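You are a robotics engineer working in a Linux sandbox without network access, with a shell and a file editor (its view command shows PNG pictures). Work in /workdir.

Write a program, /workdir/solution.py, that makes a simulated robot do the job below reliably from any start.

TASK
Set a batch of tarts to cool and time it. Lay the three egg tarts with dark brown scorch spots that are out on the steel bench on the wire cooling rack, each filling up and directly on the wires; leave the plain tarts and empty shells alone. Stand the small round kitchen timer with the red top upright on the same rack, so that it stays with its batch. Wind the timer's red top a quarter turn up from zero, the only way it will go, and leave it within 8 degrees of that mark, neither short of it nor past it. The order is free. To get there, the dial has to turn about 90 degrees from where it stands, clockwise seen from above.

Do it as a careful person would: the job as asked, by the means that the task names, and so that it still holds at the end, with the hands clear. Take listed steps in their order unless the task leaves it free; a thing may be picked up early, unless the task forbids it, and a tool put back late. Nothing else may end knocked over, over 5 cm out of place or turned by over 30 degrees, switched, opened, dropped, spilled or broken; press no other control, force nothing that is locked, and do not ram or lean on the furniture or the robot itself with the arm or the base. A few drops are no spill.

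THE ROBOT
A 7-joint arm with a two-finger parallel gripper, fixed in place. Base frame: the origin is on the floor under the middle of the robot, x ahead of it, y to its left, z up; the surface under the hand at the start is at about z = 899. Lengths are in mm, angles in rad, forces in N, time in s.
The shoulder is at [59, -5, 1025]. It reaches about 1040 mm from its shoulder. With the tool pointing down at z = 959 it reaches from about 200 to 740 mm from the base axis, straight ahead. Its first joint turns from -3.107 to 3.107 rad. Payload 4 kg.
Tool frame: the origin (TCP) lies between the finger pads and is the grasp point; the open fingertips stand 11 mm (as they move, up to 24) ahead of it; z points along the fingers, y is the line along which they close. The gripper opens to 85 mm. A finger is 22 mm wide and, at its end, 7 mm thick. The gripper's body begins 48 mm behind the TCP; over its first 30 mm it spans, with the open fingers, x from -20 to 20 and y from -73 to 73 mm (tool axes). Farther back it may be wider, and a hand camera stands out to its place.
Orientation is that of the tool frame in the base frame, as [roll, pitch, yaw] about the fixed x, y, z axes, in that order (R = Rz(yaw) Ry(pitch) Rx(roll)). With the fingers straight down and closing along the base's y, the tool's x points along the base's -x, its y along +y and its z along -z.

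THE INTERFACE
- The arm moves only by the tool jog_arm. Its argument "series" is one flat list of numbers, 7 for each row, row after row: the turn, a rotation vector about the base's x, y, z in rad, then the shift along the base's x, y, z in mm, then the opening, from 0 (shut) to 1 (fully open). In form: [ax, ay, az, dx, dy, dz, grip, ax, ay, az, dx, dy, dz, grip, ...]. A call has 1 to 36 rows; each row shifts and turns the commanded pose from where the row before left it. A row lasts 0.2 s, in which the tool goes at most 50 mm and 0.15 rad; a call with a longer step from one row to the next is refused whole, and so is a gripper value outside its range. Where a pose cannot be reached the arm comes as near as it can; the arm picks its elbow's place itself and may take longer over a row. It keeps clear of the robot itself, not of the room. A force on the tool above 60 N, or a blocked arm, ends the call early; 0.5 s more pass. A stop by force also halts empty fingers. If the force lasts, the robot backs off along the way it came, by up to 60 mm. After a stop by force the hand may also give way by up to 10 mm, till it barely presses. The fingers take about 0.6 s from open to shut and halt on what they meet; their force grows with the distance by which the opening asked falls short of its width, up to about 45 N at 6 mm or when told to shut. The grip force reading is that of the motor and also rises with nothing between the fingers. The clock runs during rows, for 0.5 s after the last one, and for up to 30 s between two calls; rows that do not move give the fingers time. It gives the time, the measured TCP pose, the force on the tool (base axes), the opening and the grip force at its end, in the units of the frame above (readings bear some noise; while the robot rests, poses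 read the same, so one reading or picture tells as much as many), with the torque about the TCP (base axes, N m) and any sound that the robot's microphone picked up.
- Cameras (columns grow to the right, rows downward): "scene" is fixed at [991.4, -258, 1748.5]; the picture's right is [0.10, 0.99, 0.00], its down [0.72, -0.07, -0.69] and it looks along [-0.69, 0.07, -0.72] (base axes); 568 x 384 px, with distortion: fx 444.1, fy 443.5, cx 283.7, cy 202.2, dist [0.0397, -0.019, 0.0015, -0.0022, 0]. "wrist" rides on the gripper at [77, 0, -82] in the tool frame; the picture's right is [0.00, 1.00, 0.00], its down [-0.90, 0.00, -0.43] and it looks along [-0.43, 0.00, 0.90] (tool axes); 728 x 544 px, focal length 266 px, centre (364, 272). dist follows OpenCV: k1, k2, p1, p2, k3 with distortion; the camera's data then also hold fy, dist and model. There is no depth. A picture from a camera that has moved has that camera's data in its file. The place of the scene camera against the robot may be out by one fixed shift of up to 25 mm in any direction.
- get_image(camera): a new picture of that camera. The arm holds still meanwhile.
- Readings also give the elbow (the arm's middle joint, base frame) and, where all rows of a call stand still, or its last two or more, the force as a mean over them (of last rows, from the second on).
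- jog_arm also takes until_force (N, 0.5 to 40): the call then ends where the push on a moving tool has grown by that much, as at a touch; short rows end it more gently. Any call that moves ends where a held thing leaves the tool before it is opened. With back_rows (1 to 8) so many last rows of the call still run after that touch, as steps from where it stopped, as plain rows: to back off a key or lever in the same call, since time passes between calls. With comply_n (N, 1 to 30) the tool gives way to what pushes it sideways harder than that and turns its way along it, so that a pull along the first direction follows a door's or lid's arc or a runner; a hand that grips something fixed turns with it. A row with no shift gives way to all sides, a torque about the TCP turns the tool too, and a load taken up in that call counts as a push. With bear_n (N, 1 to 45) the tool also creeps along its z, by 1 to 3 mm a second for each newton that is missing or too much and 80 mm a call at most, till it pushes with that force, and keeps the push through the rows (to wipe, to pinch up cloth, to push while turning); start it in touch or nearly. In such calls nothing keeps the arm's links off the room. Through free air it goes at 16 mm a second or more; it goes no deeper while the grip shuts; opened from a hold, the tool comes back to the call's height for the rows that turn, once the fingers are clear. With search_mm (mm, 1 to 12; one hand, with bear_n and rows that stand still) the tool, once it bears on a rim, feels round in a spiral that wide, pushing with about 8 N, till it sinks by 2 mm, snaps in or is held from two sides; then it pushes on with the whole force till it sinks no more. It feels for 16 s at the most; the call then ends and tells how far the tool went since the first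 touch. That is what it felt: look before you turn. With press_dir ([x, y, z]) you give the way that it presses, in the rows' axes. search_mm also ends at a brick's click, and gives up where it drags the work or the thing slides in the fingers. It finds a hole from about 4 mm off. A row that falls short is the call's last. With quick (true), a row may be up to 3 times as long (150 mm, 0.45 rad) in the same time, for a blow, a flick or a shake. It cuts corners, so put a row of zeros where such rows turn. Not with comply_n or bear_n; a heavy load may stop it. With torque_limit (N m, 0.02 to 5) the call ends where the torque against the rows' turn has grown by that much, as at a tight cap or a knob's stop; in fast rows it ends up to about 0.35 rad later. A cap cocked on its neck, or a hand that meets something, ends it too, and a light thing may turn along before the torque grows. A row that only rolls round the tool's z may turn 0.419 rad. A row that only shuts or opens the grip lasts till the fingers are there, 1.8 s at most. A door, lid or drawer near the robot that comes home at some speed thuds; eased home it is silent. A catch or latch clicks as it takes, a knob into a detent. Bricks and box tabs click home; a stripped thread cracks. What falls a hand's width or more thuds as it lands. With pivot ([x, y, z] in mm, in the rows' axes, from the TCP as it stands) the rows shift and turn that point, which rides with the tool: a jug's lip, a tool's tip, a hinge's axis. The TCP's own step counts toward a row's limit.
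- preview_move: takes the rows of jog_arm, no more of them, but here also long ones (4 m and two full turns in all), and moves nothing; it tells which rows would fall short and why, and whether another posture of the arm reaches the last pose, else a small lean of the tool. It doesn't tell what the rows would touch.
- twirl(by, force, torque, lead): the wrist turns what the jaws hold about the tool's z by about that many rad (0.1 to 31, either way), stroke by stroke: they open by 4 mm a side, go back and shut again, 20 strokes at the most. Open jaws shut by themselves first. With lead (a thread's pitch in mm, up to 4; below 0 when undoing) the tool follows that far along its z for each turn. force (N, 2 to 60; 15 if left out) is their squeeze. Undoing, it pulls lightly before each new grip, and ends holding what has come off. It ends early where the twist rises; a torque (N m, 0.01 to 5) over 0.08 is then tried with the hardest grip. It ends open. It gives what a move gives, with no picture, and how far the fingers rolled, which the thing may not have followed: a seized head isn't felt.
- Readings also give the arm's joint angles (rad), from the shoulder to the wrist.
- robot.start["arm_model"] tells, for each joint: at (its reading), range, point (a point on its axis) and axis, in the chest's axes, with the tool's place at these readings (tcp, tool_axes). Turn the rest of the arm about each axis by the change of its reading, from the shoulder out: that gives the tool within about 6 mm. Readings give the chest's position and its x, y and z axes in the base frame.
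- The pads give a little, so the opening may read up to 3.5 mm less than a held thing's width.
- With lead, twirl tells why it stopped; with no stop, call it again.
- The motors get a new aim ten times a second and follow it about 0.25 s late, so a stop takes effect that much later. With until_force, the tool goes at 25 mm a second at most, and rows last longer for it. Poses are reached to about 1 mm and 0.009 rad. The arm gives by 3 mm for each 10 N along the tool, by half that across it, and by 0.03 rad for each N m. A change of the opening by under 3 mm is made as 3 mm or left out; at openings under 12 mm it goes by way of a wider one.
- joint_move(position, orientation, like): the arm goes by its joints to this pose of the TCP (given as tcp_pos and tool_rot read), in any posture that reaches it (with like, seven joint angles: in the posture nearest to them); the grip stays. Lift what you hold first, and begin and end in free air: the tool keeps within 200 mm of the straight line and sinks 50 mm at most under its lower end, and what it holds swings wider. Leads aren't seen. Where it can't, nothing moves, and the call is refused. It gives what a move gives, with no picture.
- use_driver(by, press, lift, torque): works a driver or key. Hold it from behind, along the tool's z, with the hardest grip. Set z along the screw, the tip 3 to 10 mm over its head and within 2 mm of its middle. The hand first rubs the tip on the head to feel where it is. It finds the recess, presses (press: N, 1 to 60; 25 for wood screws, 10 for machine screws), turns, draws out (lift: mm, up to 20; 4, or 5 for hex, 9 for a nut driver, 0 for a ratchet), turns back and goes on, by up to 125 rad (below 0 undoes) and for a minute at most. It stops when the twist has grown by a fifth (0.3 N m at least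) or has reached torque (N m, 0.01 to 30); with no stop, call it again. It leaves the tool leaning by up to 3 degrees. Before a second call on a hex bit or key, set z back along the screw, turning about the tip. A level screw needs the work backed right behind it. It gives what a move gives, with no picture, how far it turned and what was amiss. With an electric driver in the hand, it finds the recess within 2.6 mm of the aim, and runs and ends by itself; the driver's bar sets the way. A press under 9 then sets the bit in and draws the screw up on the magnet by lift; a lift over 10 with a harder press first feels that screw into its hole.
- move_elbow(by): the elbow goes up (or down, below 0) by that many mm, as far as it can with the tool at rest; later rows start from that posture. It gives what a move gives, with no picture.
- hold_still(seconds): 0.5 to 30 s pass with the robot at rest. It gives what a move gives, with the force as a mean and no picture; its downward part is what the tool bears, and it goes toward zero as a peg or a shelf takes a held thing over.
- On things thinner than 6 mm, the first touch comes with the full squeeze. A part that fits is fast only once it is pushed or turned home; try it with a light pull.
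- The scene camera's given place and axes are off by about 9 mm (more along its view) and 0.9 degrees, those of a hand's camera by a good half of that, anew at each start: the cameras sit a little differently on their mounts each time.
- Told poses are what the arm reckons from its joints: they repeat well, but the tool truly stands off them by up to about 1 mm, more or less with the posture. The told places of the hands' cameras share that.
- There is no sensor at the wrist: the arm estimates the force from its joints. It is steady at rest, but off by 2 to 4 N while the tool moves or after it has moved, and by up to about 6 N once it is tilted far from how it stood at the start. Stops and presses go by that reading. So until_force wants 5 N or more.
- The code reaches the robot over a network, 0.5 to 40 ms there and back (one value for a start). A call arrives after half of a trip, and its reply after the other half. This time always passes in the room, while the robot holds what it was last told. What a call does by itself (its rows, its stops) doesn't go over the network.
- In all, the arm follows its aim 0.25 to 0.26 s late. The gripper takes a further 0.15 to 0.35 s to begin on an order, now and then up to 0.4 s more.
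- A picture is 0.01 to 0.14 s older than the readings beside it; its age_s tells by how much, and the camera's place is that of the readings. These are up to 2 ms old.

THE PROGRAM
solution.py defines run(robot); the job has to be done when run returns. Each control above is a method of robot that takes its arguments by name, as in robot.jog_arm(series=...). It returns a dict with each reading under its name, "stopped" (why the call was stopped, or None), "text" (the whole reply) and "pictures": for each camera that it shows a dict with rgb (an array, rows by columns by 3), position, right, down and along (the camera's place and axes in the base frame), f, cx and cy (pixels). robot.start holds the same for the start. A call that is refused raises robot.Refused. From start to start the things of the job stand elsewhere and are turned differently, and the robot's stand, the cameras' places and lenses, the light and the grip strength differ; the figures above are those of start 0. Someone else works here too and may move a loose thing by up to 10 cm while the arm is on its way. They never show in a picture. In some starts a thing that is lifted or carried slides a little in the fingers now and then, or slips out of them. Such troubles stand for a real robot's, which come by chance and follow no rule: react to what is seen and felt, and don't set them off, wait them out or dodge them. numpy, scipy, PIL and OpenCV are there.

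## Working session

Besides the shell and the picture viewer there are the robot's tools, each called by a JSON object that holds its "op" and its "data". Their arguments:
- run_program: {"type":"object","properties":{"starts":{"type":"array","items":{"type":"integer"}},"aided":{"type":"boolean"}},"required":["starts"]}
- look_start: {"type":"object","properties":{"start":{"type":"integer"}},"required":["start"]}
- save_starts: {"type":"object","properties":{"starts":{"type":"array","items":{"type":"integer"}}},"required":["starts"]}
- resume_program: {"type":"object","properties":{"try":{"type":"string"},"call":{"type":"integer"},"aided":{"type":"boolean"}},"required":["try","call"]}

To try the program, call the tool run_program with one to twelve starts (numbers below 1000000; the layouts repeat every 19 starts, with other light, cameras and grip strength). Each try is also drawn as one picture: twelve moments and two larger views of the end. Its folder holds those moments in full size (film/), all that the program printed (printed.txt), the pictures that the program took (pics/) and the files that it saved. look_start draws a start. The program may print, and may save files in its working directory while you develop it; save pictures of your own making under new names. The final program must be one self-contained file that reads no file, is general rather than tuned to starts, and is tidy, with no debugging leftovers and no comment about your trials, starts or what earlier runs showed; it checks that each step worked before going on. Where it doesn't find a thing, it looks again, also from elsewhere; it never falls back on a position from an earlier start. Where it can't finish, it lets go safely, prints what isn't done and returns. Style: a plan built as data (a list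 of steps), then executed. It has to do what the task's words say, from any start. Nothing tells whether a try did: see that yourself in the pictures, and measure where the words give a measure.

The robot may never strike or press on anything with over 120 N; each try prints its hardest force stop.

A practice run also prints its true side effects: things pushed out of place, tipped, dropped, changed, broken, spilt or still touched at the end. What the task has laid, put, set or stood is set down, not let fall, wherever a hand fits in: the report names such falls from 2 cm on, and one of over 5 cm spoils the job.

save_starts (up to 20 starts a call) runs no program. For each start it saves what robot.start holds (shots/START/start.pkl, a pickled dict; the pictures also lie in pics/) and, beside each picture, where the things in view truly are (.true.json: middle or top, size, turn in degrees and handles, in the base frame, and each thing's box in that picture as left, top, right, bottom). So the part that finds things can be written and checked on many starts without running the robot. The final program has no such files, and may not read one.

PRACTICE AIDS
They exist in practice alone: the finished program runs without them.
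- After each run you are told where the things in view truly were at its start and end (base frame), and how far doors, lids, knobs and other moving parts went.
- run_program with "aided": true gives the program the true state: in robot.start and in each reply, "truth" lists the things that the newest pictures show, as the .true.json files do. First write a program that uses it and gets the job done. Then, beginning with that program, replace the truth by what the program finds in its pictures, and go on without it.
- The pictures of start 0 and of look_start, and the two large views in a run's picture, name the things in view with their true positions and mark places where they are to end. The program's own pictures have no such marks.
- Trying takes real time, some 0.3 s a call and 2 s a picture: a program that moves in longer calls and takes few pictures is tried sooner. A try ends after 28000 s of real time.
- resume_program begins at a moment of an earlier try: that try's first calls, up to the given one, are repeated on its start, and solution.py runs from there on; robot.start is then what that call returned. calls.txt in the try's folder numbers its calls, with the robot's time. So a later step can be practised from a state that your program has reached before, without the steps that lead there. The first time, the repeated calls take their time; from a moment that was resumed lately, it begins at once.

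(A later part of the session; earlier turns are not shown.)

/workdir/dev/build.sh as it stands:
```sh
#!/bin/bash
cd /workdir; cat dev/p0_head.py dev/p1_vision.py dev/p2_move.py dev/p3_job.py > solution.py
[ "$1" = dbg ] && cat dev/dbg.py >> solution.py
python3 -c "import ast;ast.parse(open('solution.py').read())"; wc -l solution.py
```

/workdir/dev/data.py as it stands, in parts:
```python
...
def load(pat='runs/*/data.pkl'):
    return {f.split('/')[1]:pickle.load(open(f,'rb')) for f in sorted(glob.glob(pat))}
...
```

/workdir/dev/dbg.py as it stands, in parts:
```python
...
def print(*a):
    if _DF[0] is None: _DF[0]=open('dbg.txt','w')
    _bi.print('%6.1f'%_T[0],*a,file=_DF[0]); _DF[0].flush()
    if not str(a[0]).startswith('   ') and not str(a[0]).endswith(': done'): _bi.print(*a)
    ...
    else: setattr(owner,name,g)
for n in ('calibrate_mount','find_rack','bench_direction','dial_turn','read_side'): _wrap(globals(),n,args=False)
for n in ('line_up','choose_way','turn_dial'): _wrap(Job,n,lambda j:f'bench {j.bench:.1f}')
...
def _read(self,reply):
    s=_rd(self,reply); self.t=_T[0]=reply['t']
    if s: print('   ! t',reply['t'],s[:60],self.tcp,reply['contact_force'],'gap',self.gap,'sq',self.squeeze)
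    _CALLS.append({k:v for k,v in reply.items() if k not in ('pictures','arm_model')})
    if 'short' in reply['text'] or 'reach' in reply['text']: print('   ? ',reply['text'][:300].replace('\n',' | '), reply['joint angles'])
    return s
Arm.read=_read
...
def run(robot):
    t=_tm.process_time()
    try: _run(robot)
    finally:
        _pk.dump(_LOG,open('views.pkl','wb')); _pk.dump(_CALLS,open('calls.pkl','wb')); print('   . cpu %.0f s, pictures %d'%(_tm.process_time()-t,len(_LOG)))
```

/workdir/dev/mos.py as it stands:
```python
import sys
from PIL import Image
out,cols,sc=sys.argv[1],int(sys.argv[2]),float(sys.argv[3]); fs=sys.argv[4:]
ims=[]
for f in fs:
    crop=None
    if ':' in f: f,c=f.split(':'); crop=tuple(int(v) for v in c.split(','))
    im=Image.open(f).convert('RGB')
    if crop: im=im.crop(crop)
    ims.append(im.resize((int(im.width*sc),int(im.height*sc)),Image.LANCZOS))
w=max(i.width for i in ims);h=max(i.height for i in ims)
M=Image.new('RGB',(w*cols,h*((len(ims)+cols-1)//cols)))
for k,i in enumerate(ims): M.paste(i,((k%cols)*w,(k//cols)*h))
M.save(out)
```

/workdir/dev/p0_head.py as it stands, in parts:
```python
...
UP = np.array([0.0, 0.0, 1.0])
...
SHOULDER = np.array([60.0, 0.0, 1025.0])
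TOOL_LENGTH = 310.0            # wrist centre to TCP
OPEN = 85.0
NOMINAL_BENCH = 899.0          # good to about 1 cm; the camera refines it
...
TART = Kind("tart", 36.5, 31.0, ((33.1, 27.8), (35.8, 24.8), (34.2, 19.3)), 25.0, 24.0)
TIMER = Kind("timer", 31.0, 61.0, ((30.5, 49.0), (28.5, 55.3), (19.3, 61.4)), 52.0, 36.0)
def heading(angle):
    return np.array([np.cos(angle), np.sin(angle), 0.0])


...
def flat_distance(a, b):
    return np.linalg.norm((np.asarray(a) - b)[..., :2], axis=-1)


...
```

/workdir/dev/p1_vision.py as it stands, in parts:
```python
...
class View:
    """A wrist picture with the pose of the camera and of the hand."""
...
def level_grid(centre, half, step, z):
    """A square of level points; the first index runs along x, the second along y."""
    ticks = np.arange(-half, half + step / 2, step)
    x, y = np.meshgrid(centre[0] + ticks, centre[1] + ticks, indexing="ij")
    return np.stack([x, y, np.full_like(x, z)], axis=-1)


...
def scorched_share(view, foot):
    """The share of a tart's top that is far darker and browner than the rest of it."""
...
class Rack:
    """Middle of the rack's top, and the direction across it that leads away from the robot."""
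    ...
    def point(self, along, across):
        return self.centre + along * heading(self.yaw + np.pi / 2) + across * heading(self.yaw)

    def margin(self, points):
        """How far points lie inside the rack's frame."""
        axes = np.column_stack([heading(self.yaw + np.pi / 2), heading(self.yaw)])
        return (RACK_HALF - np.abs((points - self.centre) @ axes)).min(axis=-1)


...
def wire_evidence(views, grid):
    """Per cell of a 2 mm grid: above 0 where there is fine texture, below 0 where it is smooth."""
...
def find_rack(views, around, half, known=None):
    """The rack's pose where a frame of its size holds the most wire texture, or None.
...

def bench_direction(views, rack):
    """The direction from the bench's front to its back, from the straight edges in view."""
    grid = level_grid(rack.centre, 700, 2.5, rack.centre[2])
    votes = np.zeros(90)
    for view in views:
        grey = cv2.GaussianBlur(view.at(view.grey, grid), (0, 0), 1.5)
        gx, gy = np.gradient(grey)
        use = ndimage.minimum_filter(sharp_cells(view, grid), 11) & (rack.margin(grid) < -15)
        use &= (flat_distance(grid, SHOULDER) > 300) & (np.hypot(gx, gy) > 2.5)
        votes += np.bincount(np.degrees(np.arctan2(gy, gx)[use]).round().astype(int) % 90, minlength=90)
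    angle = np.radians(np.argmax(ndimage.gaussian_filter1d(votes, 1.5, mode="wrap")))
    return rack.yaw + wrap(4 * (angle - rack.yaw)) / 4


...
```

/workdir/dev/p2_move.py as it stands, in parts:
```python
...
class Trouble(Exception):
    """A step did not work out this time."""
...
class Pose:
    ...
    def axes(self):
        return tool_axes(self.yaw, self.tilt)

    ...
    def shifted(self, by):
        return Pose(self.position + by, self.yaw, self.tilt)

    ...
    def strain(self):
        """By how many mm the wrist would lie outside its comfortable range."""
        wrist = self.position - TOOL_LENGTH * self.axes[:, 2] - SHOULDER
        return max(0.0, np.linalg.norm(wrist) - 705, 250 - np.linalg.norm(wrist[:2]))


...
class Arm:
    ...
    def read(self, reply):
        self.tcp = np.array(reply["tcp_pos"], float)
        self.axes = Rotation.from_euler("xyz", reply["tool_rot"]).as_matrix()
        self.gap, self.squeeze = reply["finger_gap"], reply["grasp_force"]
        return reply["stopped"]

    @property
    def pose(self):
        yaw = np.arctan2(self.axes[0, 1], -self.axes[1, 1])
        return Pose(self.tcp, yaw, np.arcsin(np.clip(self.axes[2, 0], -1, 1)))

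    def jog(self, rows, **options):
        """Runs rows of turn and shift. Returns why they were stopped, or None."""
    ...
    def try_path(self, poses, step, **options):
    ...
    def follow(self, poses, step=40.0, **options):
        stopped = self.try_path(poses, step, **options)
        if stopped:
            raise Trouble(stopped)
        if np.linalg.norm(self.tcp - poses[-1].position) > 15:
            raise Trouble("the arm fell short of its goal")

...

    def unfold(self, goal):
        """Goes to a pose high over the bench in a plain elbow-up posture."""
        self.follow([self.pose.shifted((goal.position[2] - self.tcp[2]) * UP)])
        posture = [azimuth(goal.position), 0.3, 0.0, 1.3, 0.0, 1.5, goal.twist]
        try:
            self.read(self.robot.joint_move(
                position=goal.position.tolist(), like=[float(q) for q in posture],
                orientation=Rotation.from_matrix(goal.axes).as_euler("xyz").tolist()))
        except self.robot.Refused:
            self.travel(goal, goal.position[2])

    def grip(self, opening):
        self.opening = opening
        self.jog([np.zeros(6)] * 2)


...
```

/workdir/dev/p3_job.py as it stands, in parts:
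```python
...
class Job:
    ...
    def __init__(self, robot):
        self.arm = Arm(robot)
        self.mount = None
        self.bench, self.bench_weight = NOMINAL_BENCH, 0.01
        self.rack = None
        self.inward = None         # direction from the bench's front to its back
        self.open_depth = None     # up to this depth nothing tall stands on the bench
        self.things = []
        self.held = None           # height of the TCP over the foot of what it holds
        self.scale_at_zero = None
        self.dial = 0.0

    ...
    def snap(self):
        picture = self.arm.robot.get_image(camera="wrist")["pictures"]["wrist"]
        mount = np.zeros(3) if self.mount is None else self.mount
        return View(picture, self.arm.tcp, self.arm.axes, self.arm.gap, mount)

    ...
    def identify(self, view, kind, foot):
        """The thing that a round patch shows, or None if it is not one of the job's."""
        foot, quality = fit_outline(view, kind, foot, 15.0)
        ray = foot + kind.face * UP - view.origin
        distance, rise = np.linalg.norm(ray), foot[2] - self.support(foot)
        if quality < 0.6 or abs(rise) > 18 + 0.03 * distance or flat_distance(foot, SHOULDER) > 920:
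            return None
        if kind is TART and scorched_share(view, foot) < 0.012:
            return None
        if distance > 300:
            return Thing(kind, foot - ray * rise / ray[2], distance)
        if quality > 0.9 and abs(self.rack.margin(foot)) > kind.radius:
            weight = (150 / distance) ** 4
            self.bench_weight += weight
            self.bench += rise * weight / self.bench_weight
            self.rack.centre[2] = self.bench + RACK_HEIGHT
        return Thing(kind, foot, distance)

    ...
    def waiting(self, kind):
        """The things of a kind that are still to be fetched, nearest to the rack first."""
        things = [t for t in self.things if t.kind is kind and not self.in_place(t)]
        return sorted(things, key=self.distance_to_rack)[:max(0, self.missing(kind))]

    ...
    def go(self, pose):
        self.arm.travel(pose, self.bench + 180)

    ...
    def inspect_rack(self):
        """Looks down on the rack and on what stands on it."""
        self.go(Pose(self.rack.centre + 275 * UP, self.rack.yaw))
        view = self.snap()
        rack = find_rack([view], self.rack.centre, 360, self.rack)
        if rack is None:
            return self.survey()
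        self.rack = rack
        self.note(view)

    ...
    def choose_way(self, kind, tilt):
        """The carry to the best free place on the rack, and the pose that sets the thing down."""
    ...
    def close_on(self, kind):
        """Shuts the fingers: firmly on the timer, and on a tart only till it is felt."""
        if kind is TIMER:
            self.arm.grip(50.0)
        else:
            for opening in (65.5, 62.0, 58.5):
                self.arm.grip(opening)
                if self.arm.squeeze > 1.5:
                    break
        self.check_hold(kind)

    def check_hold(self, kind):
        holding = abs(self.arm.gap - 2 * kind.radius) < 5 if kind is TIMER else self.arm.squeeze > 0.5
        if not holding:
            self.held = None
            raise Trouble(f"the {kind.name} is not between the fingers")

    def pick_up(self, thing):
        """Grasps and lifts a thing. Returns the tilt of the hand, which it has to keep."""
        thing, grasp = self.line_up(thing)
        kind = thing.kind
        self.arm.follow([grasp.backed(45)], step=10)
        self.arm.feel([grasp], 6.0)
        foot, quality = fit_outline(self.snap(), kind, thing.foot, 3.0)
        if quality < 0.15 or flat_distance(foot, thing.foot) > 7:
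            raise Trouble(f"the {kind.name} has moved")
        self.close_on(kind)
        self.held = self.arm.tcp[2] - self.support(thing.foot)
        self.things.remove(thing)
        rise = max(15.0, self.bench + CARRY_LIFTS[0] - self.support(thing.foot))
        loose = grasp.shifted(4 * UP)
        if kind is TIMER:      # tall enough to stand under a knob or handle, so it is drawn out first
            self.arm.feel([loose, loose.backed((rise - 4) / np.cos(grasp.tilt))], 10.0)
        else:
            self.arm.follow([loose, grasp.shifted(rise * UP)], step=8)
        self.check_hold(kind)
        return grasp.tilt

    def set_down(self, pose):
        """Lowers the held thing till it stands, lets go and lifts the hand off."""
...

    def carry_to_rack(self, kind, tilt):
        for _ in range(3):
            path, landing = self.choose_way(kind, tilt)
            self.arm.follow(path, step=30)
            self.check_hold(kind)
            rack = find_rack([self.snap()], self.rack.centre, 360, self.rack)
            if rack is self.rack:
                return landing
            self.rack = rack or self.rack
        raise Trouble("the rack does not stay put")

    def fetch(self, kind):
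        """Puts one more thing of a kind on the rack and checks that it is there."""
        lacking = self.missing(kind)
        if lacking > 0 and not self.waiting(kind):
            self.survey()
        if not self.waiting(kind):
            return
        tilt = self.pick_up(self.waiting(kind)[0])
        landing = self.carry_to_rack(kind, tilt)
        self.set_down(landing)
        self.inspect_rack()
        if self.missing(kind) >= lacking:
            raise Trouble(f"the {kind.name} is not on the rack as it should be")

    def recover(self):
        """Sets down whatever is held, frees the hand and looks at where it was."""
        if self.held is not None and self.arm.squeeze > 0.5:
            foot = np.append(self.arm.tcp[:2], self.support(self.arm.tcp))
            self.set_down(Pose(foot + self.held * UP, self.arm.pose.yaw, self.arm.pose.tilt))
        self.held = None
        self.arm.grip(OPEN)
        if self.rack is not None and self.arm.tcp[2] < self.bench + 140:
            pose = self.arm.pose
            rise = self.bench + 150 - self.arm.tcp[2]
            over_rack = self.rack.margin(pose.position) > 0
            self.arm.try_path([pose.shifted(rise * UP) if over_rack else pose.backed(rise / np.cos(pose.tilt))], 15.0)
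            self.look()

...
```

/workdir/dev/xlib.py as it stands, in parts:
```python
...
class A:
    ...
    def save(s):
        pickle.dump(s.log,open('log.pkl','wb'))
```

{"op": "resume_program", "data": {"try": "006_start39", "call": 44}}

```text
start 39: the program ran to its end; ended at 83 s after 14 calls; force stops 0; side effects: none; picture: runs/011_start39/film.png
truly, at the start (base frame, mm): portuguese egg tart middle [412.0, -519.0, 911.0], turned 147.0 degrees; cooling rack top [454.0, 79.0, 914.0], turned 104.0 degrees; portuguese egg tart middle [400.0, -314.0, 911.0], turned -21.0 degrees; portuguese egg tart middle [409.0, 458.0, 911.0], turned 147.0 degrees; kitchen timer middle [582.0, 523.0, 913.0], turned 2.0 degrees; dial middle [582.0, 523.0, 944.0], turned to 0.0 degrees (shut 0.0, open 355.0); cooling rack middle [454.0, 79.0, 905.0], turned 104.0 degrees; pastry brush middle [663.0, 18.0, 903.0], turned -89.0 degrees; kitchen scale tare button middle [725.0, -168.0, 915.0], slid to -0.0 (shut 0.0, open 2.0); tongs middle [643.0, -321.0, 911.0], turned -89.0 degrees
truly, at the end (base frame, mm): portuguese egg tart middle [412.0, -519.0, 911.0], turned 147.0 degrees; cooling rack top [454.0, 79.0, 914.0], turned 104.0 degrees; portuguese egg tart middle [400.0, -313.0, 911.0], turned -21.0 degrees; portuguese egg tart middle [480.0, 209.0, 929.0], turned 173.0 degrees; kitchen timer middle [582.0, 523.0, 913.0], turned 2.0 degrees; dial middle [582.0, 523.0, 944.0], turned to 0.0 degrees (shut 0.0, open 355.0); tongs middle [643.0, -321.0, 911.0], turned -89.0 degrees; kitchen scale tare button middle [725.0, -168.0, 915.0], slid to -0.0 (shut 0.0, open 2.0); cooling rack middle [454.0, 79.0, 905.0], turned 104.0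 degrees; pastry brush middle [663.0, 18.0, 903.0], turned -89.0 degrees
truly, parts that move: dial turns from 0 (shut) to 355 (open) degrees: 0 at the start, 0 to 0 on the way, 0 at the end; kitchen scale tare button slides from 0 (shut) to 2 (open) mm: -0 at the start, -0 to -0 on the way, -0 at the end
74 (74.1, 0.0) (74.1, 0.1)
62 (64.0, 3.7) (64.0, 3.5)
58.5 (60.8, 5.7) (60.8, 5.6)
55 (58.5, 8.6) (58.5, 7.9)
51.5 (55.9, 9.4) (55.9, 9.0)
```

```bash
cd /workdir && ls runs/011_start39/pics; cat runs/011_start39/printed.txt | tail -5; python3 dev/mos.py /tmp/m1.png 3 1.3 runs/006_start39/pics/069_wrist.png:200,180,530,510 $(ls runs/011_start39/pics/*wrist.png | tail -2 | sed 's/$/:200,180,530,510/')
```

```text
056_wrist.json
056_wrist.png
068_wrist.json
068_wrist.png
072_wrist.json
072_wrist.png
74 (74.1, 0.0) (74.1, 0.1)
62 (64.0, 3.7) (64.0, 3.5)
58.5 (60.8, 5.7) (60.8, 5.6)
55 (58.5, 8.6) (58.5, 7.9)
51.5 (55.9, 9.4) (55.9, 9.0)
```

View /tmp/m1.png

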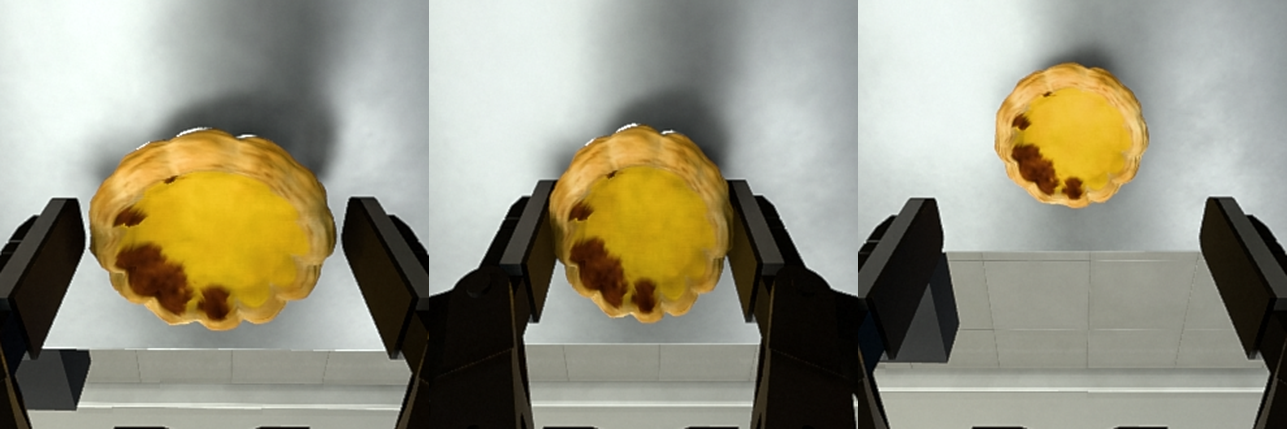

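```bash
cd /workdir && dev/build.sh >/dev/null; cat > dev/ld.py <<'E'
import sys,glob,json,pickle,re,numpy as np
from PIL import Image
sys.path.insert(0,'/workdir')
src=''.join(open(f'/workdir/dev/{p}.py').read() for p in ('p0_head','p1_vision','p2_move','p3_job'))
import types
S=types.ModuleType('S'); sys.modules['S']=S; exec(compile(src,'sol','exec'),S.__dict__)
np.set_printoptions(precision=1,suppress=True,linewidth=180)
def views(run,sel=None):
    L=pickle.load(open(f'/workdir/runs/{run}/views.pkl','rb'))
    F=sorted(f for f in glob.glob(f'/workdir/runs/{run}/pics/*_wrist.png') if not f.endswith('000_wrist.png'))
    mount=next((l['mount'] for l in L if l['mount'] is not None),np.zeros(3))
    for i,(l,f) in enumerate(zip(L,F)):
        if sel and not sel(i,l): continue
        j=json.load(open(f[:-4]+'.json')); j['rgb']=np.array(Image.open(f).convert('RGB'))
        v=S.View(j,l['p'],l['R'],l['gap'],mount); v.file=f; v.i=i; v.t=l['t']; v.bench=l['bench']
        yield v
def first_rack(run):
    f=glob.glob(f'/workdir/runs/{run}/dbg.txt')+glob.glob(f'/workdir/runs/{run}/printed.txt')
    m=re.search(r'find_rack  -> R\[(.*?)\] (\S+)',open(f[0]).read())
    return S.Rack(np.array(m.group(1).split(),float),np.radians(float(m.group(2))))
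E
cat > dev/t8.py <<'E'
from ld import *
import cv2
tiles=[]
for run in ['005_start26']+[f'006_start{s}' for s in range(38,44)]:
    rack=first_rack(run)
    for v in views(run,lambda i,l:l['gap']<75):
        rack.centre[2]=v.bench+18
        grid=S.level_grid(rack.centre,360,2.0,rack.centre[2]); ev=S.wire_evidence([v],grid)
        def st(r):
            m=r.margin(grid); seen=ev!=0
            a=seen&(m>12); b=seen&(m<-12)&(m>-45)
            return f"{(ev[a]<0).sum()*4/100:4.0f}/{a.sum()*4/100:3.0f} {(ev[b]>0).sum()*4/100:3.0f}/{b.sum()*4/100:3.0f}"
        print(run[-2:],v.i,st(rack),'| shifted',*[st(S.Rack(rack.point(*d),rack.yaw))+' |' for d in ((60,0),(-60,0),(0,60),(0,-60))])
        im=np.dstack([np.clip(-ev,0,1),np.clip(ev,0,1),np.abs(rack.margin(grid))<1.5])*255
        tiles.append(cv2.resize(im.astype(np.uint8)[40:-40,40:-40],(220,220)))
while len(tiles)%6: tiles.append(tiles[0]*0)
Image.fromarray(np.vstack([np.hstack(tiles[i:i+6]) for i in range(0,len(tiles),6)])).save('/tmp/m1.png')
E
python3 dev/t8.py
```

```text
26 9    0/216  10/115 | shifted   43/268  13/111 |    0/182  36/ 90 |   59/335   1/ 47 |    0/ 73  89/123 |
26 14    0/111   9/123 | shifted    0/ 78  33/103 |   48/183   9/142 |   82/252  14/ 69 |    0/  4  93/135 |
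26 19    0/202   4/ 70 | shifted    0/152  40/ 47 |   68/307   8/ 81 |   11/237   1/ 61 |    0/130  42/101 |
26 27    0/ 76  22/168 | shifted   33/115  32/156 |   12/ 88  27/126 |  126/280  41/174 |    0/  3  71/103 |
38 9    0/ 80  10/ 89 | shifted    0/ 53  31/ 65 |   54/151  12/ 96 |   38/177  27/ 91 |    0/  2  68/112 |
38 17    0/281  15/ 48 | shifted   17/278  29/ 47 |   13/249  44/ 62 |   19/377   6/ 22 |    0/ 96 114/130 |
38 26    6/179   8/ 87 | shifted   52/243  10/ 72 |    6/131  37/ 65 |   36/242   7/ 55 |    4/ 48  83/120 |
39 11    0/143   1/137 | shifted   47/207   8/159 |    0/112  27/100 |   86/280   7/ 63 |    0/ 16  85/123 |
39 20    0/232  12/103 | shifted    0/188  44/ 81 |   58/315  14/ 85 |   47/289  21/ 75 |    0/ 86  91/139 |
39 25    0/162  14/140 | shifted    0/ 91  56/103 |   81/272  20/141 |   61/248  56/190 |    0/115  39/100 |
39 30    0/273   6/ 61 | shifted    0/203  43/ 43 |   67/372   0/  0 |    0/256  14/ 68 |    2/246  23/ 78 |
40 9    0/108  16/137 | shifted   21/139  20/158 |    0/ 97  28/110 |   95/275  37/125 |    0/ 11  69/ 87 |
40 10    0/ 28  12/113 | shifted    5/ 34  16/129 |    0/ 28   9/ 84 |   86/154  32/105 |    0/  0  25/ 28 |
40 14    0/159  18/ 87 | shifted   20/189  20/ 85 |    0/132  28/ 57 |   31/233   4/ 43 |    0/ 87  48/ 65 |
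40 15    0/190  12/ 85 | shifted   26/227  15/ 89 |    0/150  36/ 63 |   29/235   7/ 48 |    0/105  60/ 83 |
40 20    0/135  13/ 96 | shifted   27/174  17/121 |    0/116  25/ 67 |   49/236  15/ 79 |    0/ 26  78/101 |
41 9    0/317   3/116 | shifted    3/305  29/139 |    7/234  65/173 |  131/523   6/ 37 |    0/107 133/139 |
41 18    0/ 70   4/174 | shifted   92/198   5/127 |    0/ 20  46/125 |   95/203  10/105 |    0/ 24  39/115 |
41 23    2/191   7/108 | shifted    2/140  41/ 86 |   45/247   9/101 |   52/261  12/ 61 |    1/ 67  82/116 |
41 28    0/307   2/ 29 | shifted    0/259  32/ 32 |   43/371   1/  1 |    0/258  24/ 51 |    1/278  23/ 50 |
42 9    0/239   4/125 | shifted    0/195  37/ 99 |   73/317  20/114 |   75/340   6/ 65 |    0/ 79  97/151 |
42 14    0/131  25/186 | shifted    6/136  26/155 |   31/133  53/178 |  154/353  27/140 |    0/  8  94/119 |
42 19    6/191  10/113 | shifted   43/244  12/112 |    6/145  41/ 90 |   59/274   9/ 56 |    4/ 67  82/112 |
42 24    0/293   5/ 71 | shifted    0/216  47/ 47 |   83/388   6/  9 |    2/278  19/ 77 |    0/255  29/ 95 |
43 9    0/228  10/106 | shifted    0/188  39/ 80 |   43/283  12/101 |   49/314   1/ 49 |    0/101  78/111 |
43 14    0/334  10/ 78 | shifted    0/326  25/ 81 |   26/262  64/121 |   62/464   7/ 21 |    0/149 116/135 |
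43 19    0/ 67   4/169 | shifted   87/199   4/120 |    0/ 15  46/121 |   90/192  11/126 |    0/ 24  39/114 |
43 24    1/224  24/ 71 | shifted    1/182  49/ 54 |   59/307  22/ 63 |    1/179  25/ 67 |    6/241   7/ 49 |
```

View /tmp/m1.png

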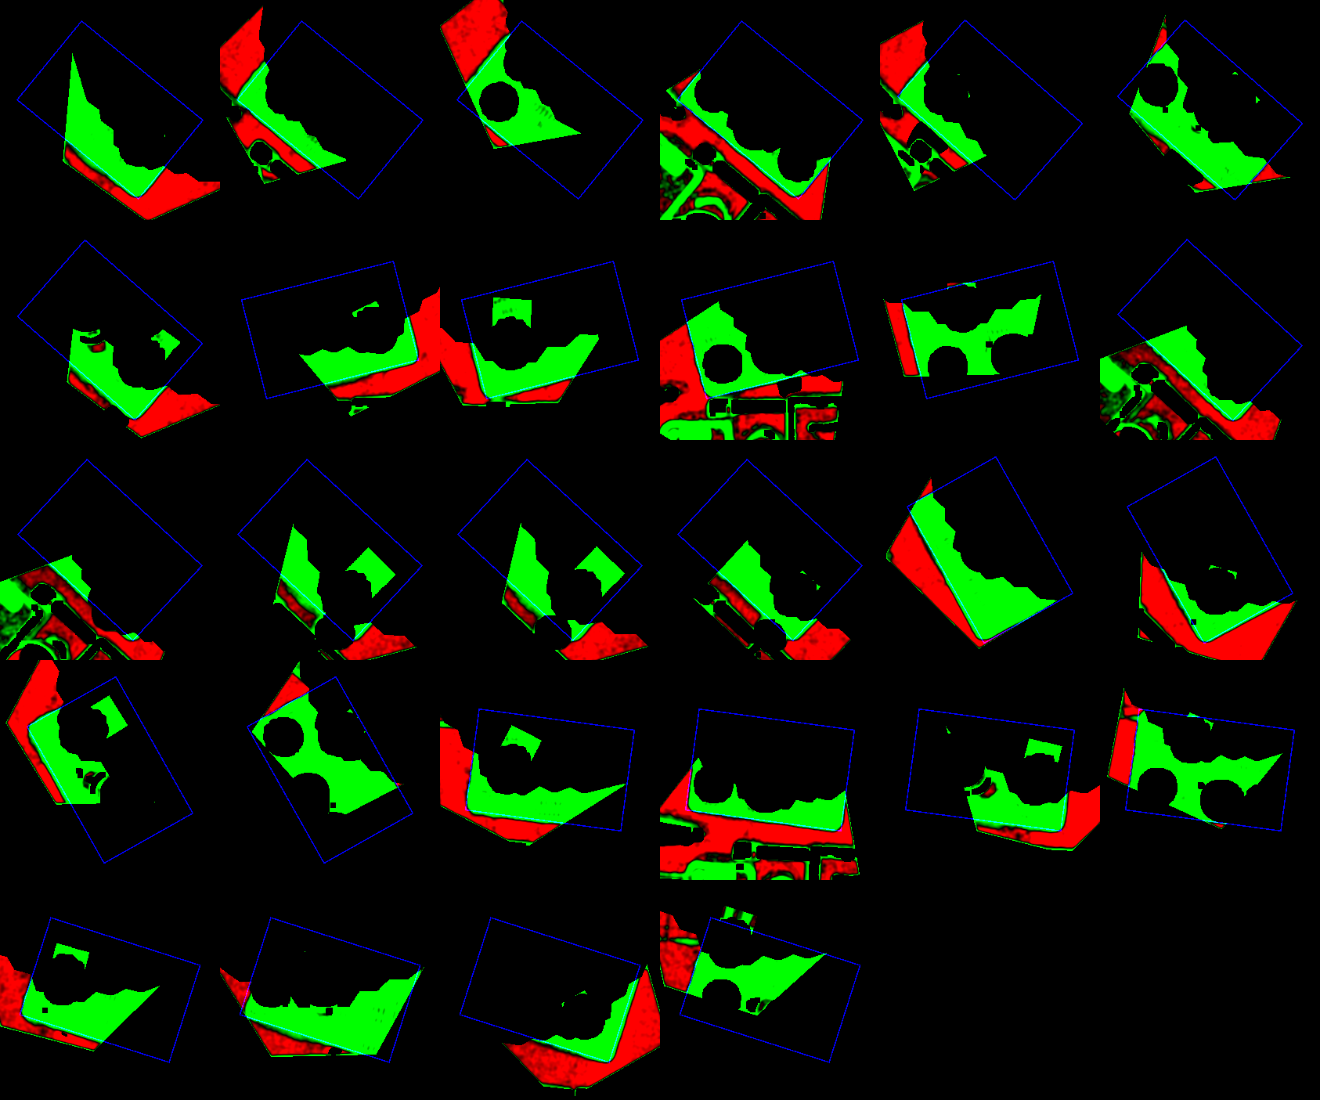

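```bash
cd /workdir && python3 - <<'E'
def sub(p,*pairs):
    s=open(p).read()
    for a,b in pairs:
        assert s.count(a)==1,(p,a,s.count(a))
        s=s.replace(a,b)
    open(p,'w').write(s)
sub('dev/p0_head.py',
('TOOL_LENGTH = 310.0            # wrist centre to TCP\n','UPPER_ARM, FOREARM = 421.0, 314.0\nTOOL_LENGTH = 310.0            # wrist centre to TCP\n'))
sub('dev/p1_vision.py',
('''def bench_direction(''','''def rack_has_moved(view, rack):
    """Whether a close view shows bare bench inside the rack's frame, or wires outside it."""
    grid = level_grid(rack.centre, 290, 2.0, rack.centre[2])
    evidence, margin = wire_evidence([view], grid), rack.margin(grid)
    bare = 4.0 * np.sum((evidence < 0) & (margin > 12))
    stray = 4.0 * np.sum((evidence > 0) & (margin < -12) & (margin > -45))
    return bare > 1800 or stray > 4000


def bench_direction('''))
sub('dev/p2_move.py',
('''        """By how many mm the wrist would lie outside its comfortable range."""
        wrist = self.position - TOOL_LENGTH * self.axes[:, 2] - SHOULDER
        return max(0.0, np.linalg.norm(wrist) - 705, 250 - np.linalg.norm(wrist[:2]))
''','''        """How far the wrist would lie outside its comfortable range, or be so straight that it flips."""
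        tool = self.axes[:, 2]
        wrist = self.position - TOOL_LENGTH * tool - SHOULDER
        reach, out, bearing = np.linalg.norm(wrist), np.linalg.norm(wrist[:2]), np.arctan2(wrist[1], wrist[0])
        corner = np.arccos(np.clip((FOREARM ** 2 + reach ** 2 - UPPER_ARM ** 2) / (2 * FOREARM * reach), -1, 1))
        slope = np.arctan2(wrist[2], out) - corner
        bent_down = tool @ (np.sin(slope) * heading(bearing) - np.cos(slope) * UP)
        bend = np.hypot(max(bent_down, 0.0), tool @ heading(bearing + np.pi / 2))
        return max(0.0, reach - 705, 250 - out, 60 * (0.3 - bend))
'''),
('''        self.gap, self.squeeze = reply["finger_gap"], reply["grasp_force"]
''','''        self.gap, self.squeeze = reply["finger_gap"], reply["grasp_force"]
        self.joints = np.array(reply["joint angles"], float)
'''),
('''    def unfold(self, goal):
        """Goes to a pose high over the bench in a plain elbow-up posture."""
        self.follow([self.pose.shifted((goal.position[2] - self.tcp[2]) * UP)])
        posture''','''    def unfold(self, goal):
        """Goes to a pose high over the bench in a plain elbow-up posture."""
        if abs(goal.position[2] - self.tcp[2]) > 10:
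            self.follow([self.pose.shifted((goal.position[2] - self.tcp[2]) * UP)])
        posture'''),
('''    def grip(self, opening):
        self.opening = opening
        self.jog([np.zeros(6)] * 2)
''','''    def relax(self):
        """High over the bench: takes the elbow back up if it has wandered to one side."""
        if abs(self.joints[2]) > 0.6:
            self.unfold(self.pose)

    def grip(self, opening):
        """Sets the opening, then waits for the squeeze to read steady."""
        self.opening = opening
        for _ in range(2):
            self.jog([np.zeros(6)])
'''))
sub('dev/p3_job.py',
('''        self.scale_at_zero = None
''','''        self.rack_doubts = 0
        self.scale_at_zero = None
'''),
('''        if kind is TART and scorched_share(view, foot) < 0.012:
            return None
''','''        known = any(t.kind is kind and flat_distance(t.foot, foot) < 15 for t in self.things)
        if kind is TART and not known and scorched_share(view, foot) < 0.012:
            return None
'''),
('''        self.go(Pose(self.rack.centre + 275 * UP, self.rack.yaw))
''','''        self.go(Pose(self.rack.centre + 275 * UP, self.rack.yaw))
        self.arm.relax()
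'''),
('''        """Shuts the fingers: firmly on the timer, and on a tart only till it is felt."""
        if kind is TIMER:
            self.arm.grip(50.0)
        else:
            for opening in (65.5, 62.0, 58.5):
                self.arm.grip(opening)
                if self.arm.squeeze > 1.5:
                    break
''','''        """Shuts the fingers: firmly on the timer, and on a tart with a few newtons only."""
        for opening in (50.0,) if kind is TIMER else (61.5, 58.0):
            self.arm.grip(opening)
            if self.arm.squeeze > 2.5:
                break
'''),
('else self.arm.squeeze > 0.5\n','else self.arm.squeeze > 1.0\n'),
('''            self.arm.follow([loose, grasp.shifted(rise * UP)], step=8)
        self.check_hold(kind)
        return grasp.tilt
''','''            self.carry(kind, [loose, grasp.shifted(rise * UP)], 8.0)
        self.check_hold(kind)
        return grasp
'''),
('''    def pick_up(self, thing):
        """Grasps and lifts a thing. Returns the tilt of the hand, which it has to keep."""
''','''    def carry(self, kind, poses, step):
        """Follows poses with a thing in the fingers; goes on after a slide if the hold has lasted."""
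        for _ in range(5):
            stopped = self.arm.try_path(poses, step)
            self.check_hold(kind)
            if not stopped or "left the tool" not in stopped:
                break
            passed = np.argmin([np.linalg.norm(pose.position - self.arm.tcp) for pose in poses])
            poses = poses[min(passed + 1, len(poses) - 1):]
        if np.linalg.norm(poses[-1].position - self.arm.tcp) > 8:
            raise Trouble(stopped or "the arm fell short of its goal")

    def pick_up(self, thing):
        """Grasps and lifts a thing. Returns the grasp, whose tilt the hand has to keep."""
'''),
('''    def carry_to_rack(self, kind, tilt):
        for _ in range(3):
            path, landing = self.choose_way(kind, tilt)
            self.arm.follow(path, step=30)
            self.check_hold(kind)
            rack = find_rack([self.snap()], self.rack.centre, 360, self.rack)
            if rack is self.rack:
                return landing
            self.rack = rack or self.rack
        raise Trouble("the rack does not stay put")
''','''    def carry_to_rack(self, kind, grasp):
        """Takes the held thing over its place on the rack, or puts it back if the rack is elsewhere."""
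        path, landing = self.choose_way(kind, grasp.tilt)
        self.carry(kind, path, 30.0)
        if self.rack_doubts < 2 and rack_has_moved(self.snap(), self.rack):
            self.rack_doubts += 1
            self.carry(kind, path[::-1], 30.0)
            self.recover()
            self.inspect_rack()
            raise Trouble("the rack has moved")
        return landing
'''),
('''        tilt = self.pick_up(self.waiting(kind)[0])
        landing = self.carry_to_rack(kind, tilt)
        self.set_down(landing)
''','''        grasp = self.pick_up(self.waiting(kind)[0])
        self.set_down(self.carry_to_rack(kind, grasp))
'''),
('if self.held is not None and self.arm.squeeze > 0.5:','if self.held is not None and self.arm.squeeze > 1.0:'),
('''        if self.rack is not None and self.arm.tcp[2] < self.bench + 140:
''','''        if self.rack is not None and self.arm.tcp[2] < self.bench + 145:
'''))
sub('dev/dbg.py',("'dial_turn','read_side')","'dial_turn','read_side','rack_has_moved')"),
("""print('   . cpu %.0f s, pictures %d'%(_tm.process_time()-t,len(_LOG)))""",
"""print('   . cpu %.0f s, pictures %d'%(_tm.process_time()-t,len(_LOG)))
        J=np.array([c['joint angles'] for c in _CALLS[3:]]); print('J |q3| %.2f |q5| %.2f q6 %.2f..%.2f |q7| %.2f q4 %.2f'%(abs(J[:,2]).max(),abs(J[:,4]).max(),J[:,5].min(),J[:,5].max(),abs(J[:,6]).max(),J[:,3].max()))"""),
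("if 'short' in reply['text'] or 'reach' in reply['text']: print('   ? ',reply['text'][:300].replace('\\n',' | '), reply['joint angles'])","for l in reply['text'].split('\\n'):\n        if 'short' in l or 'reach' in l or 'sound' in l or 'heard' in l: print('   ? ',l[:200], reply['joint angles'])"))
E
dev/build.sh dbg
```

```text
1085 solution.py
```

{"op": "run_program", "data": {"starts": [40,42,44,45]}}

```text
start 40: the program ran to its end; ended at 187 s after 119 calls; force stops 0; side effects: none; picture: runs/012_start40/film.png
truly, at the start (base frame, mm): portuguese egg tart middle [32.0, -584.0, 921.0], turned 81.0 degrees; cooling rack top [316.0, -412.0, 924.0], turned -133.0 degrees; portuguese egg tart middle [1.0, -720.0, 921.0], turned -128.0 degrees; portuguese egg tart middle [595.0, -294.0, 921.0], turned 112.0 degrees; kitchen timer middle [756.0, -91.0, 923.0], turned 6.0 degrees; dial middle [756.0, -91.0, 953.0], turned to 0.0 degrees (shut 0.0, open 355.0); cooling rack middle [316.0, -412.0, 915.0], turned -133.0 degrees
truly, at the end (base frame, mm): portuguese egg tart middle [275.0, -539.0, 939.0], turned 55.0 degrees; cooling rack top [317.0, -412.0, 924.0], turned -133.0 degrees; portuguese egg tart middle [240.0, -431.0, 939.0], turned -152.0 degrees; portuguese egg tart middle [436.0, -367.0, 939.0], turned 110.0 degrees; kitchen timer middle [354.0, -453.0, 941.0], turned -27.0 degrees; dial middle [354.0, -453.0, 971.0], turned to 92.2 degrees (shut 0.0, open 355.0); cooling rack middle [317.0, -412.0, 915.0], turned -133.0 degrees; pastry brush middle [481.0, -536.0, 913.0], turned -133.0 degrees; kitchen scale tare button middle [395.0, -713.0, 925.0], slid to -0.0 (shut 0.0, open 2.0); egg wash bowl middle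 [594.0, -584.0, 929.0], turned -133.0 degrees
truly, parts that move: dial turns from 0 (shut) to 355 (open) degrees: 0 at the start, 0 to 93.1 on the way, 92.2 at the end; mini oven temperature dial turns from 0 (shut) to 270 (open) degrees: 0 at the start, 0 to 0 on the way, 0 at the end; mini oven timer dial turns from 0 (shut) to 270 (open) degrees: 0 at the start, 0 to 0 on the way, 0 at the end; pastry tool drawer slides from 0 (shut) to 350 (open) mm: 0 at the start, 0 to 0 on the way, 0 at the end; kitchen scale tare button slides from 0 (shut) to 2 (open) mm: -0 at the start, -0 to -0 on the way, -0 at the end; mini oven door turns from 0 (shut) to 88 (open) degrees: -0 at the start, -0 to -0 on the way, -0 at the end
Done; the dial reads 92 degrees.
J |q3| 1.22 |q5| 1.40 q6 -0.29..1.93 |q7| 2.18 q4 2.22

start 42: the program ran to its end; ended at 184 s after 120 calls; force stops 0; side effects: none; picture: runs/012_start42/film.png
truly, at the start (base frame, mm): portuguese egg tart middle [395.0, -588.0, 922.0], turned -134.0 degrees; cooling rack top [465.0, -103.0, 924.0], turned -98.0 degrees; portuguese egg tart middle [449.0, -381.0, 922.0], turned -65.0 degrees; portuguese egg tart middle [443.0, 313.0, 922.0], turned 73.0 degrees; kitchen timer middle [621.0, 201.0, 923.0], turned -24.0 degrees; dial middle [621.0, 201.0, 954.0], turned to 0.0 degrees (shut 0.0, open 355.0); cooling rack middle [465.0, -103.0, 915.0], turned -98.0 degrees; pastry tool drawer middle [543.0, 259.0, 764.0], slid to 0.0 (shut 0.0, open 350.0); fork-crimped curry puff middle [779.0, 133.0, 939.0], turned -93.0 degrees; floured pastry board middle [779.0, 132.0, 917.0], turned -93.0 degrees; pastry brush middle [691.0, -101.0, 913.0], turned -93.0 degrees
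truly, at the end (base frame, mm): portuguese egg tart middle [413.0, -163.0, 940.0], turned -141.0 degrees; cooling rack top [465.0, -103.0, 924.0], turned -98.0 degrees; portuguese egg tart middle [503.0, -231.0, 940.0], turned -94.0 degrees; portuguese egg tart middle [536.0, 2.0, 940.0], turned 62.0 degrees; kitchen timer middle [519.0, -114.0, 941.0], turned -54.0 degrees; dial middle [519.0, -114.0, 972.0], turned to 92.5 degrees (shut 0.0, open 355.0); cooling rack middle [465.0, -103.0, 915.0], turned -98.0 degrees; pastry brush middle [691.0, -101.0, 913.0], turned -93.0 degrees; kitchen scale tare button middle [739.0, -292.0, 925.0], slid to -0.0 (shut 0.0, open 2.0); egg wash bowl middle [808.0, -65.0, 929.0], turned -93.0 degrees
truly, parts that move: dial turns from 0 (shut) to 355 (open) degrees: 0 at the start, 0 to 93.9 on the way, 92.5 at the end; pastry tool drawer slides from 0 (shut) to 350 (open) mm: 0 at the start, 0 to 0 on the way, 0 at the end; mini oven timer dial turns from 0 (shut) to 270 (open) degrees: 0 at the start, 0 to 0 on the way, 0 at the end; kitchen scale tare button slides from 0 (shut) to 2 (open) mm: -0 at the start, -0 to -0 on the way, -0 at the end; stationery drawer slides from 0 (shut) to 350 (open) mm: 0 at the start, 0 to 0 on the way, 0 at the end
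Done; the dial reads 92 degrees.
J |q3| 0.85 |q5| 2.00 q6 0.28..1.92 |q7| 2.38 q4 2.34

start 44: the program ran to its end; ended at 181 s after 112 calls; force stops 0; side effects: none; picture: runs/012_start44/film.png
truly, at the start (base frame, mm): portuguese egg tart middle [12.0, -656.0, 919.0], turned -165.0 degrees; cooling rack top [267.0, -338.0, 922.0], turned -137.0 degrees; portuguese egg tart middle [163.0, -799.0, 919.0], turned 130.0 degrees; portuguese egg tart middle [562.0, 1.0, 919.0], turned 13.0 degrees; kitchen timer middle [573.0, -149.0, 921.0], turned -32.0 degrees; dial middle [573.0, -149.0, 951.0], turned to 0.0 degrees (shut 0.0, open 355.0); cooling rack middle [267.0, -338.0, 913.0], turned -137.0 degrees; pastry brush middle [424.0, -472.0, 911.0], turned -137.0 degrees; egg wash bowl middle [534.0, -527.0, 927.0], turned -137.0 degrees; fork-crimped curry puff middle [650.0, -364.0, 936.0], turned -137.0 degrees; kitchen scale tare button middle [328.0, -644.0, 923.0], slid to -0.0 (shut 0.0, open 2.0)
truly, at the end (base frame, mm): portuguese egg tart middle [219.0, -457.0, 937.0], turned 140.0 degrees; cooling rack top [268.0, -338.0, 922.0], turned -137.0 degrees; portuguese egg tart middle [197.0, -346.0, 937.0], turned 166.0 degrees; portuguese egg tart middle [395.0, -298.0, 937.0], turned 18.0 degrees; kitchen timer middle [305.0, -375.0, 939.0], turned -43.0 degrees; dial middle [305.0, -375.0, 969.0], turned to 95.2 degrees (shut 0.0, open 355.0); cooling rack middle [268.0, -338.0, 913.0], turned -137.0 degrees; pastry brush middle [424.0, -472.0, 911.0], turned -137.0 degrees; kitchen scale tare button middle [328.0, -644.0, 923.0], slid to -0.0 (shut 0.0, open 2.0); egg wash bowl middle [534.0, -527.0, 927.0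], turned -137.0 degrees
truly, parts that move: dial turns from 0 (shut) to 355 (open) degrees: 0 at the start, 0 to 96.2 on the way, 95.2 at the end; kitchen scale tare button slides from 0 (shut) to 2 (open) mm: -0 at the start, -0 to -0 on the way, -0 at the end; mini oven temperature dial turns from 0 (shut) to 270 (open) degrees: 0 at the start, 0 to 0 on the way, 0 at the end; mini oven timer dial turns from 0 (shut) to 270 (open) degrees: 0 at the start, 0 to 0 on the way, 0 at the end; four-tart box lid turns from 0 (shut) to 115 (open) degrees: 98 at the start, 98 to 98 on the way, 98 at the end
Done; the dial reads 95 degrees.
J |q3| 0.98 |q5| 1.04 q6 0.75..1.91 |q7| 2.41 q4 2.18

start 45: the program ran to its end; ended at 1031 s after 532 calls; force stops 0; side effects: none; picture: runs/012_start45/film.png
truly, at the start (base frame, mm): portuguese egg tart middle [224.0, -648.0, 911.0], turned -70.0 degrees; cooling rack top [372.0, -365.0, 914.0], turned -129.0 degrees; portuguese egg tart middle [60.0, -703.0, 911.0], turned -73.0 degrees; portuguese egg tart middle [524.0, -86.0, 911.0], turned 58.0 degrees; kitchen timer middle [854.0, -114.0, 913.0], turned -172.0 degrees; dial middle [854.0, -114.0, 943.0], turned to 0.0 degrees (shut 0.0, open 355.0); cooling rack middle [372.0, -365.0, 905.0], turned -129.0 degrees; pastry brush middle [545.0, -477.0, 903.0], turned -129.0 degrees; fork-crimped curry puff middle [755.0, -340.0, 928.0], turned -129.0 degrees; floured pastry board middle [754.0, -341.0, 907.0], turned -129.0 degrees; pastry tool drawer middle [639.0, -98.0, 753.0], slid to 0.0 (shut 0.0, open 350.0)
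truly, at the end (base frame, mm): portuguese egg tart middle [247.0, -670.0, 922.0], turned -92.0 degrees; cooling rack top [373.0, -366.0, 914.0], turned -129.0 degrees; portuguese egg tart middle [75.0, -692.0, 922.0], turned -53.0 degrees; portuguese egg tart middle [489.0, -311.0, 929.0], turned 61.0 degrees; kitchen timer middle [391.0, -437.0, 931.0], turned 144.0 degrees; dial middle [391.0, -437.0, 961.0], turned to 92.7 degrees (shut 0.0, open 355.0); cooling rack middle [373.0, -366.0, 905.0], turned -129.0 degrees; pastry brush middle [545.0, -477.0, 903.0], turned -129.0 degrees; kitchen scale tare button middle [473.0, -660.0, 915.0], slid to -0.0 (shut 0.0, open 2.0); egg wash bowl middle [661.0, -517.0, 919.0], turned -129.0 degrees
truly, parts that move: dial turns from 0 (shut) to 355 (open) degrees: 0 at the start, 0 to 94.4 on the way, 92.7 at the end; pastry tool drawer slides from 0 (shut) to 350 (open) mm: 0 at the start, 0 to 0 on the way, 0 at the end; mini oven temperature dial turns from 0 (shut) to 270 (open) degrees: 0 at the start, 0 to 0 on the way, 0 at the end; mini oven timer dial turns from 0 (shut) to 270 (open) degrees: 0 at the start, 0 to 0 on the way, 0 at the end; kitchen scale tare button slides from 0 (shut) to 2 (open) mm: -0 at the start, -0 to -0 on the way, -0 at the end; four-tart box lid turns from 0 (shut) to 115 (open) degrees: 110.2 at the start, 110.2 to 110.2 on the way, 110.2 at the end; stationery drawer slides from 0 (shut) to 350 (open) mm: 0 at the start, 0 to 0 on the way, 0 at the end; mini oven door turns from 0 (shut) to 88 (open) degrees: -0 at the start, -0 to -0 on the way, -0 at the end
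put a tart on the rack: the tart is not between the fingers
put a tart on the rack: the tart is not between the fingers
put a tart on the rack: not everything was found
put a tart on the rack: the tart cannot be made out
put a tart on the rack: not everything was found
put a tart on the rack: the tart cannot be made out
put a tart on the rack: not everything was found
put a tart on the rack: the tart cannot be made out
put a tart on the rack: the tart cannot be made out
put a tart on the rack: not everything was found
put a tart on the rack: the tart cannot be made out
put a tart on the rack: not everything was found
put a tart on the rack: the tart cannot be made out
put a tart on the rack: not everything was found
put a tart on the rack: the tart cannot be made out
put a tart on the rack: not everything was found
put a tart on the rack: the tart cannot be made out
put a tart on the rack: not everything was found
put a tart on the rack: the tart cannot be made out
put a tart on the rack: not everything was found
put a tart on the rack: the tart cannot be made out
put a tart on the rack: not everything was found
put a tart on the rack: the tart cannot be made out
put a tart on the rack: not everything was found
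NOT DONE: 2 tart(s) not on the rack
J |q3| 1.75 |q5| 1.41 q6 0.53..1.96 |q7| 2.65 q4 2.03
```

```bash
cd /workdir && head -42 runs/012_start45/dbg.txt | cut -c1-200; cat > dev/pv.py <<'E'
import sys,subprocess,glob,pickle
run=sys.argv[1]; t0,t1=float(sys.argv[2]),float(sys.argv[3]); scale=sys.argv[4] if len(sys.argv)>4 else '0.6'
L=pickle.load(open(f'runs/{run}/views.pkl','rb'))
F=sorted(f for f in glob.glob(f'runs/{run}/pics/*_wrist.png') if not f.endswith('000_wrist.png'))
sel=[(l['t'],f) for l,f in zip(L,F) if t0<=l['t']<=t1]; print([(t,f[-13:-10]) for t,f in sel])
subprocess.run(['python3','dev/mos.py','/tmp/m1.png','3',scale]+[f for t,f in sel])
E
python3 dev/pv.py 012_start45 55 100
```

```text
  28.7    . calibrate_mount  -> [-3.2 -5.6 -5. ] 
  28.7    . find_rack  -> R[ 369.8 -367.4  917. ] -39.1 
  28.7    . bench_direction  -> -0.68 
  28.7    . survey () -> None (timer[ 851.9 -117.1  899. ], tart[522.6 -90.5 899. ], tart[  56.8 -702.8  899. ], tart[ 219.  -647.4  899. ])
  28.7 find the rack, the tarts and the timer: done
  39.1    . line_up (tart[522.6 -90.5 899. ]) -> (tart[522.  -85.9 895.4], P[522.  -85.9 919.4] y-39 t0 s0) bench 895.3
  42.9    . fit tart [ 0.3 -0.4  0.3] q0.77
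  46.5    ! t 46.5 stopped in row 1: the held thing left the tool; the commande [522.2 -84.9 920.9] [-0.2, 0.6, -0.3] gap 61.9 sq 2.4
  46.5    . grip (61.50) -> None gap 61.9 sq 2.4 at [522.2 -84.9 920.9]
  49.1    . grip (58.00) -> None gap 60.5 sq 4.9 at [522.3 -84.9 921.2]
  50.9    . choose_way (tart, 0.00) -> (path12 zmax0, P[ 486.9 -310.5  939.2] y-36 t0 s0) bench 895.3
  54.0    . rack_has_moved  -> False 
  57.8    . grip (85.00) -> None gap 85.0 sq 0.0 at [ 486.7 -310.3  938.1]
  63.5    . find_rack  -> R[ 369.8 -367.4  913.3] -39.1 
  63.5    . inspect_rack () -> None (timer[ 851.9 -117.1  899. ], tart[  51.9 -704.6  895.3], tart[ 218.5 -648.4  895.3], tart[ 485.2 -311.5  913.3])
  63.5 put a tart on the rack: done
  69.2    . line_up (tart[ 218.5 -648.4  895.3]) -> (tart[ 222.  -648.2  896.4], P[ 222.  -648.2  920.4] y-39 t15 s0) bench 895.8
  72.7    . fit tart [ 1.4 -0.4 -0.5] q0.88
  76.1    ! t 76.1 stopped in row 1: the held thing left the tool; the commande [ 221.8 -647.9  921.1] [-0.5, -0.1, -0.2] gap 69.6 sq 7.9
  76.1    . grip (61.50) -> None gap 69.6 sq 7.9 at [ 221.8 -647.9  921.1]
  77.8    ! t 77.8 stopped in row 6: the held thing left the tool; the commande [ 221.3 -648.4  958.8] [0.3, 0.5, -1.9] gap 61.9 sq 0.1
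  77.8 put a tart on the rack: the tart is not between the fingers
  79.9    . grip (85.00) -> None gap 84.7 sq 0.1 at [ 221.4 -648.4  958.7]
  87.4    . line_up (tart[  56.9 -702.9  895.3]) -> (tart[  59.4 -703.3  898.4], P[  59.4 -703.3  922.4] y-54 t15 s0) bench 896.6
  91.3    . fit tart [ 0.6 -0.5 -1.1] q0.87
  94.2    . grip (61.50) -> None gap 63.3 sq 4.7 at [  58.7 -703.2  925. ]
  96.3    ! t 96.3 stopped in row 6: the held thing left the tool; the commande [  59.6 -702.9  958.3] [1.7, 0.1, -1.8] gap 64.4 sq 0.0
  96.3 put a tart on the rack: the tart is not between the fingers
  98.2    . grip (85.00) -> None gap 85.0 sq 0.2 at [  59.7 -702.9  958.3]
 126.1    . find_rack  -> R[ 369.8 -367.4  914.6] -39.1 
 152.2    . find_rack  -> R[ 369.8 -367.4  914.6] -39.1 
 152.2 put a tart on the rack: not everything was found
 155.9    . grip (85.00) -> None gap 85.0 sq 0.0 at [ 224.5  451.  1136.5]
 167.8 put a tart on the rack: the tart cannot be made out
 169.5    . grip (85.00) -> None gap 85.0 sq 0.0 at [  55.1 -656.9 1063.1]
 195.0    . find_rack  -> R[ 369.8 -367.4  914.6] -39.1 
 221.0    . find_rack  -> R[ 369.8 -367.4  914.6] -39.1 
 221.0 put a tart on the rack: not everything was found
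 224.6    . grip (85.00) -> None gap 85.0 sq 0.0 at [ 224.5  451.3 1137.1]
 236.6 put a tart on the rack: the tart cannot be made out
 238.3    . grip (85.00) -> None gap 85.0 sq 0.0 at [  45.7 -661.4 1064.1]
 263.6    . find_rack  -> R[ 369.8 -367.4  914.6] -39.1 
[(63.5, '043'), (67.5, '046'), (69.2, '048'), (72.7, '052'), (81.8, '060'), (85.8, '063'), (87.4, '065'), (91.3, '069')]
```

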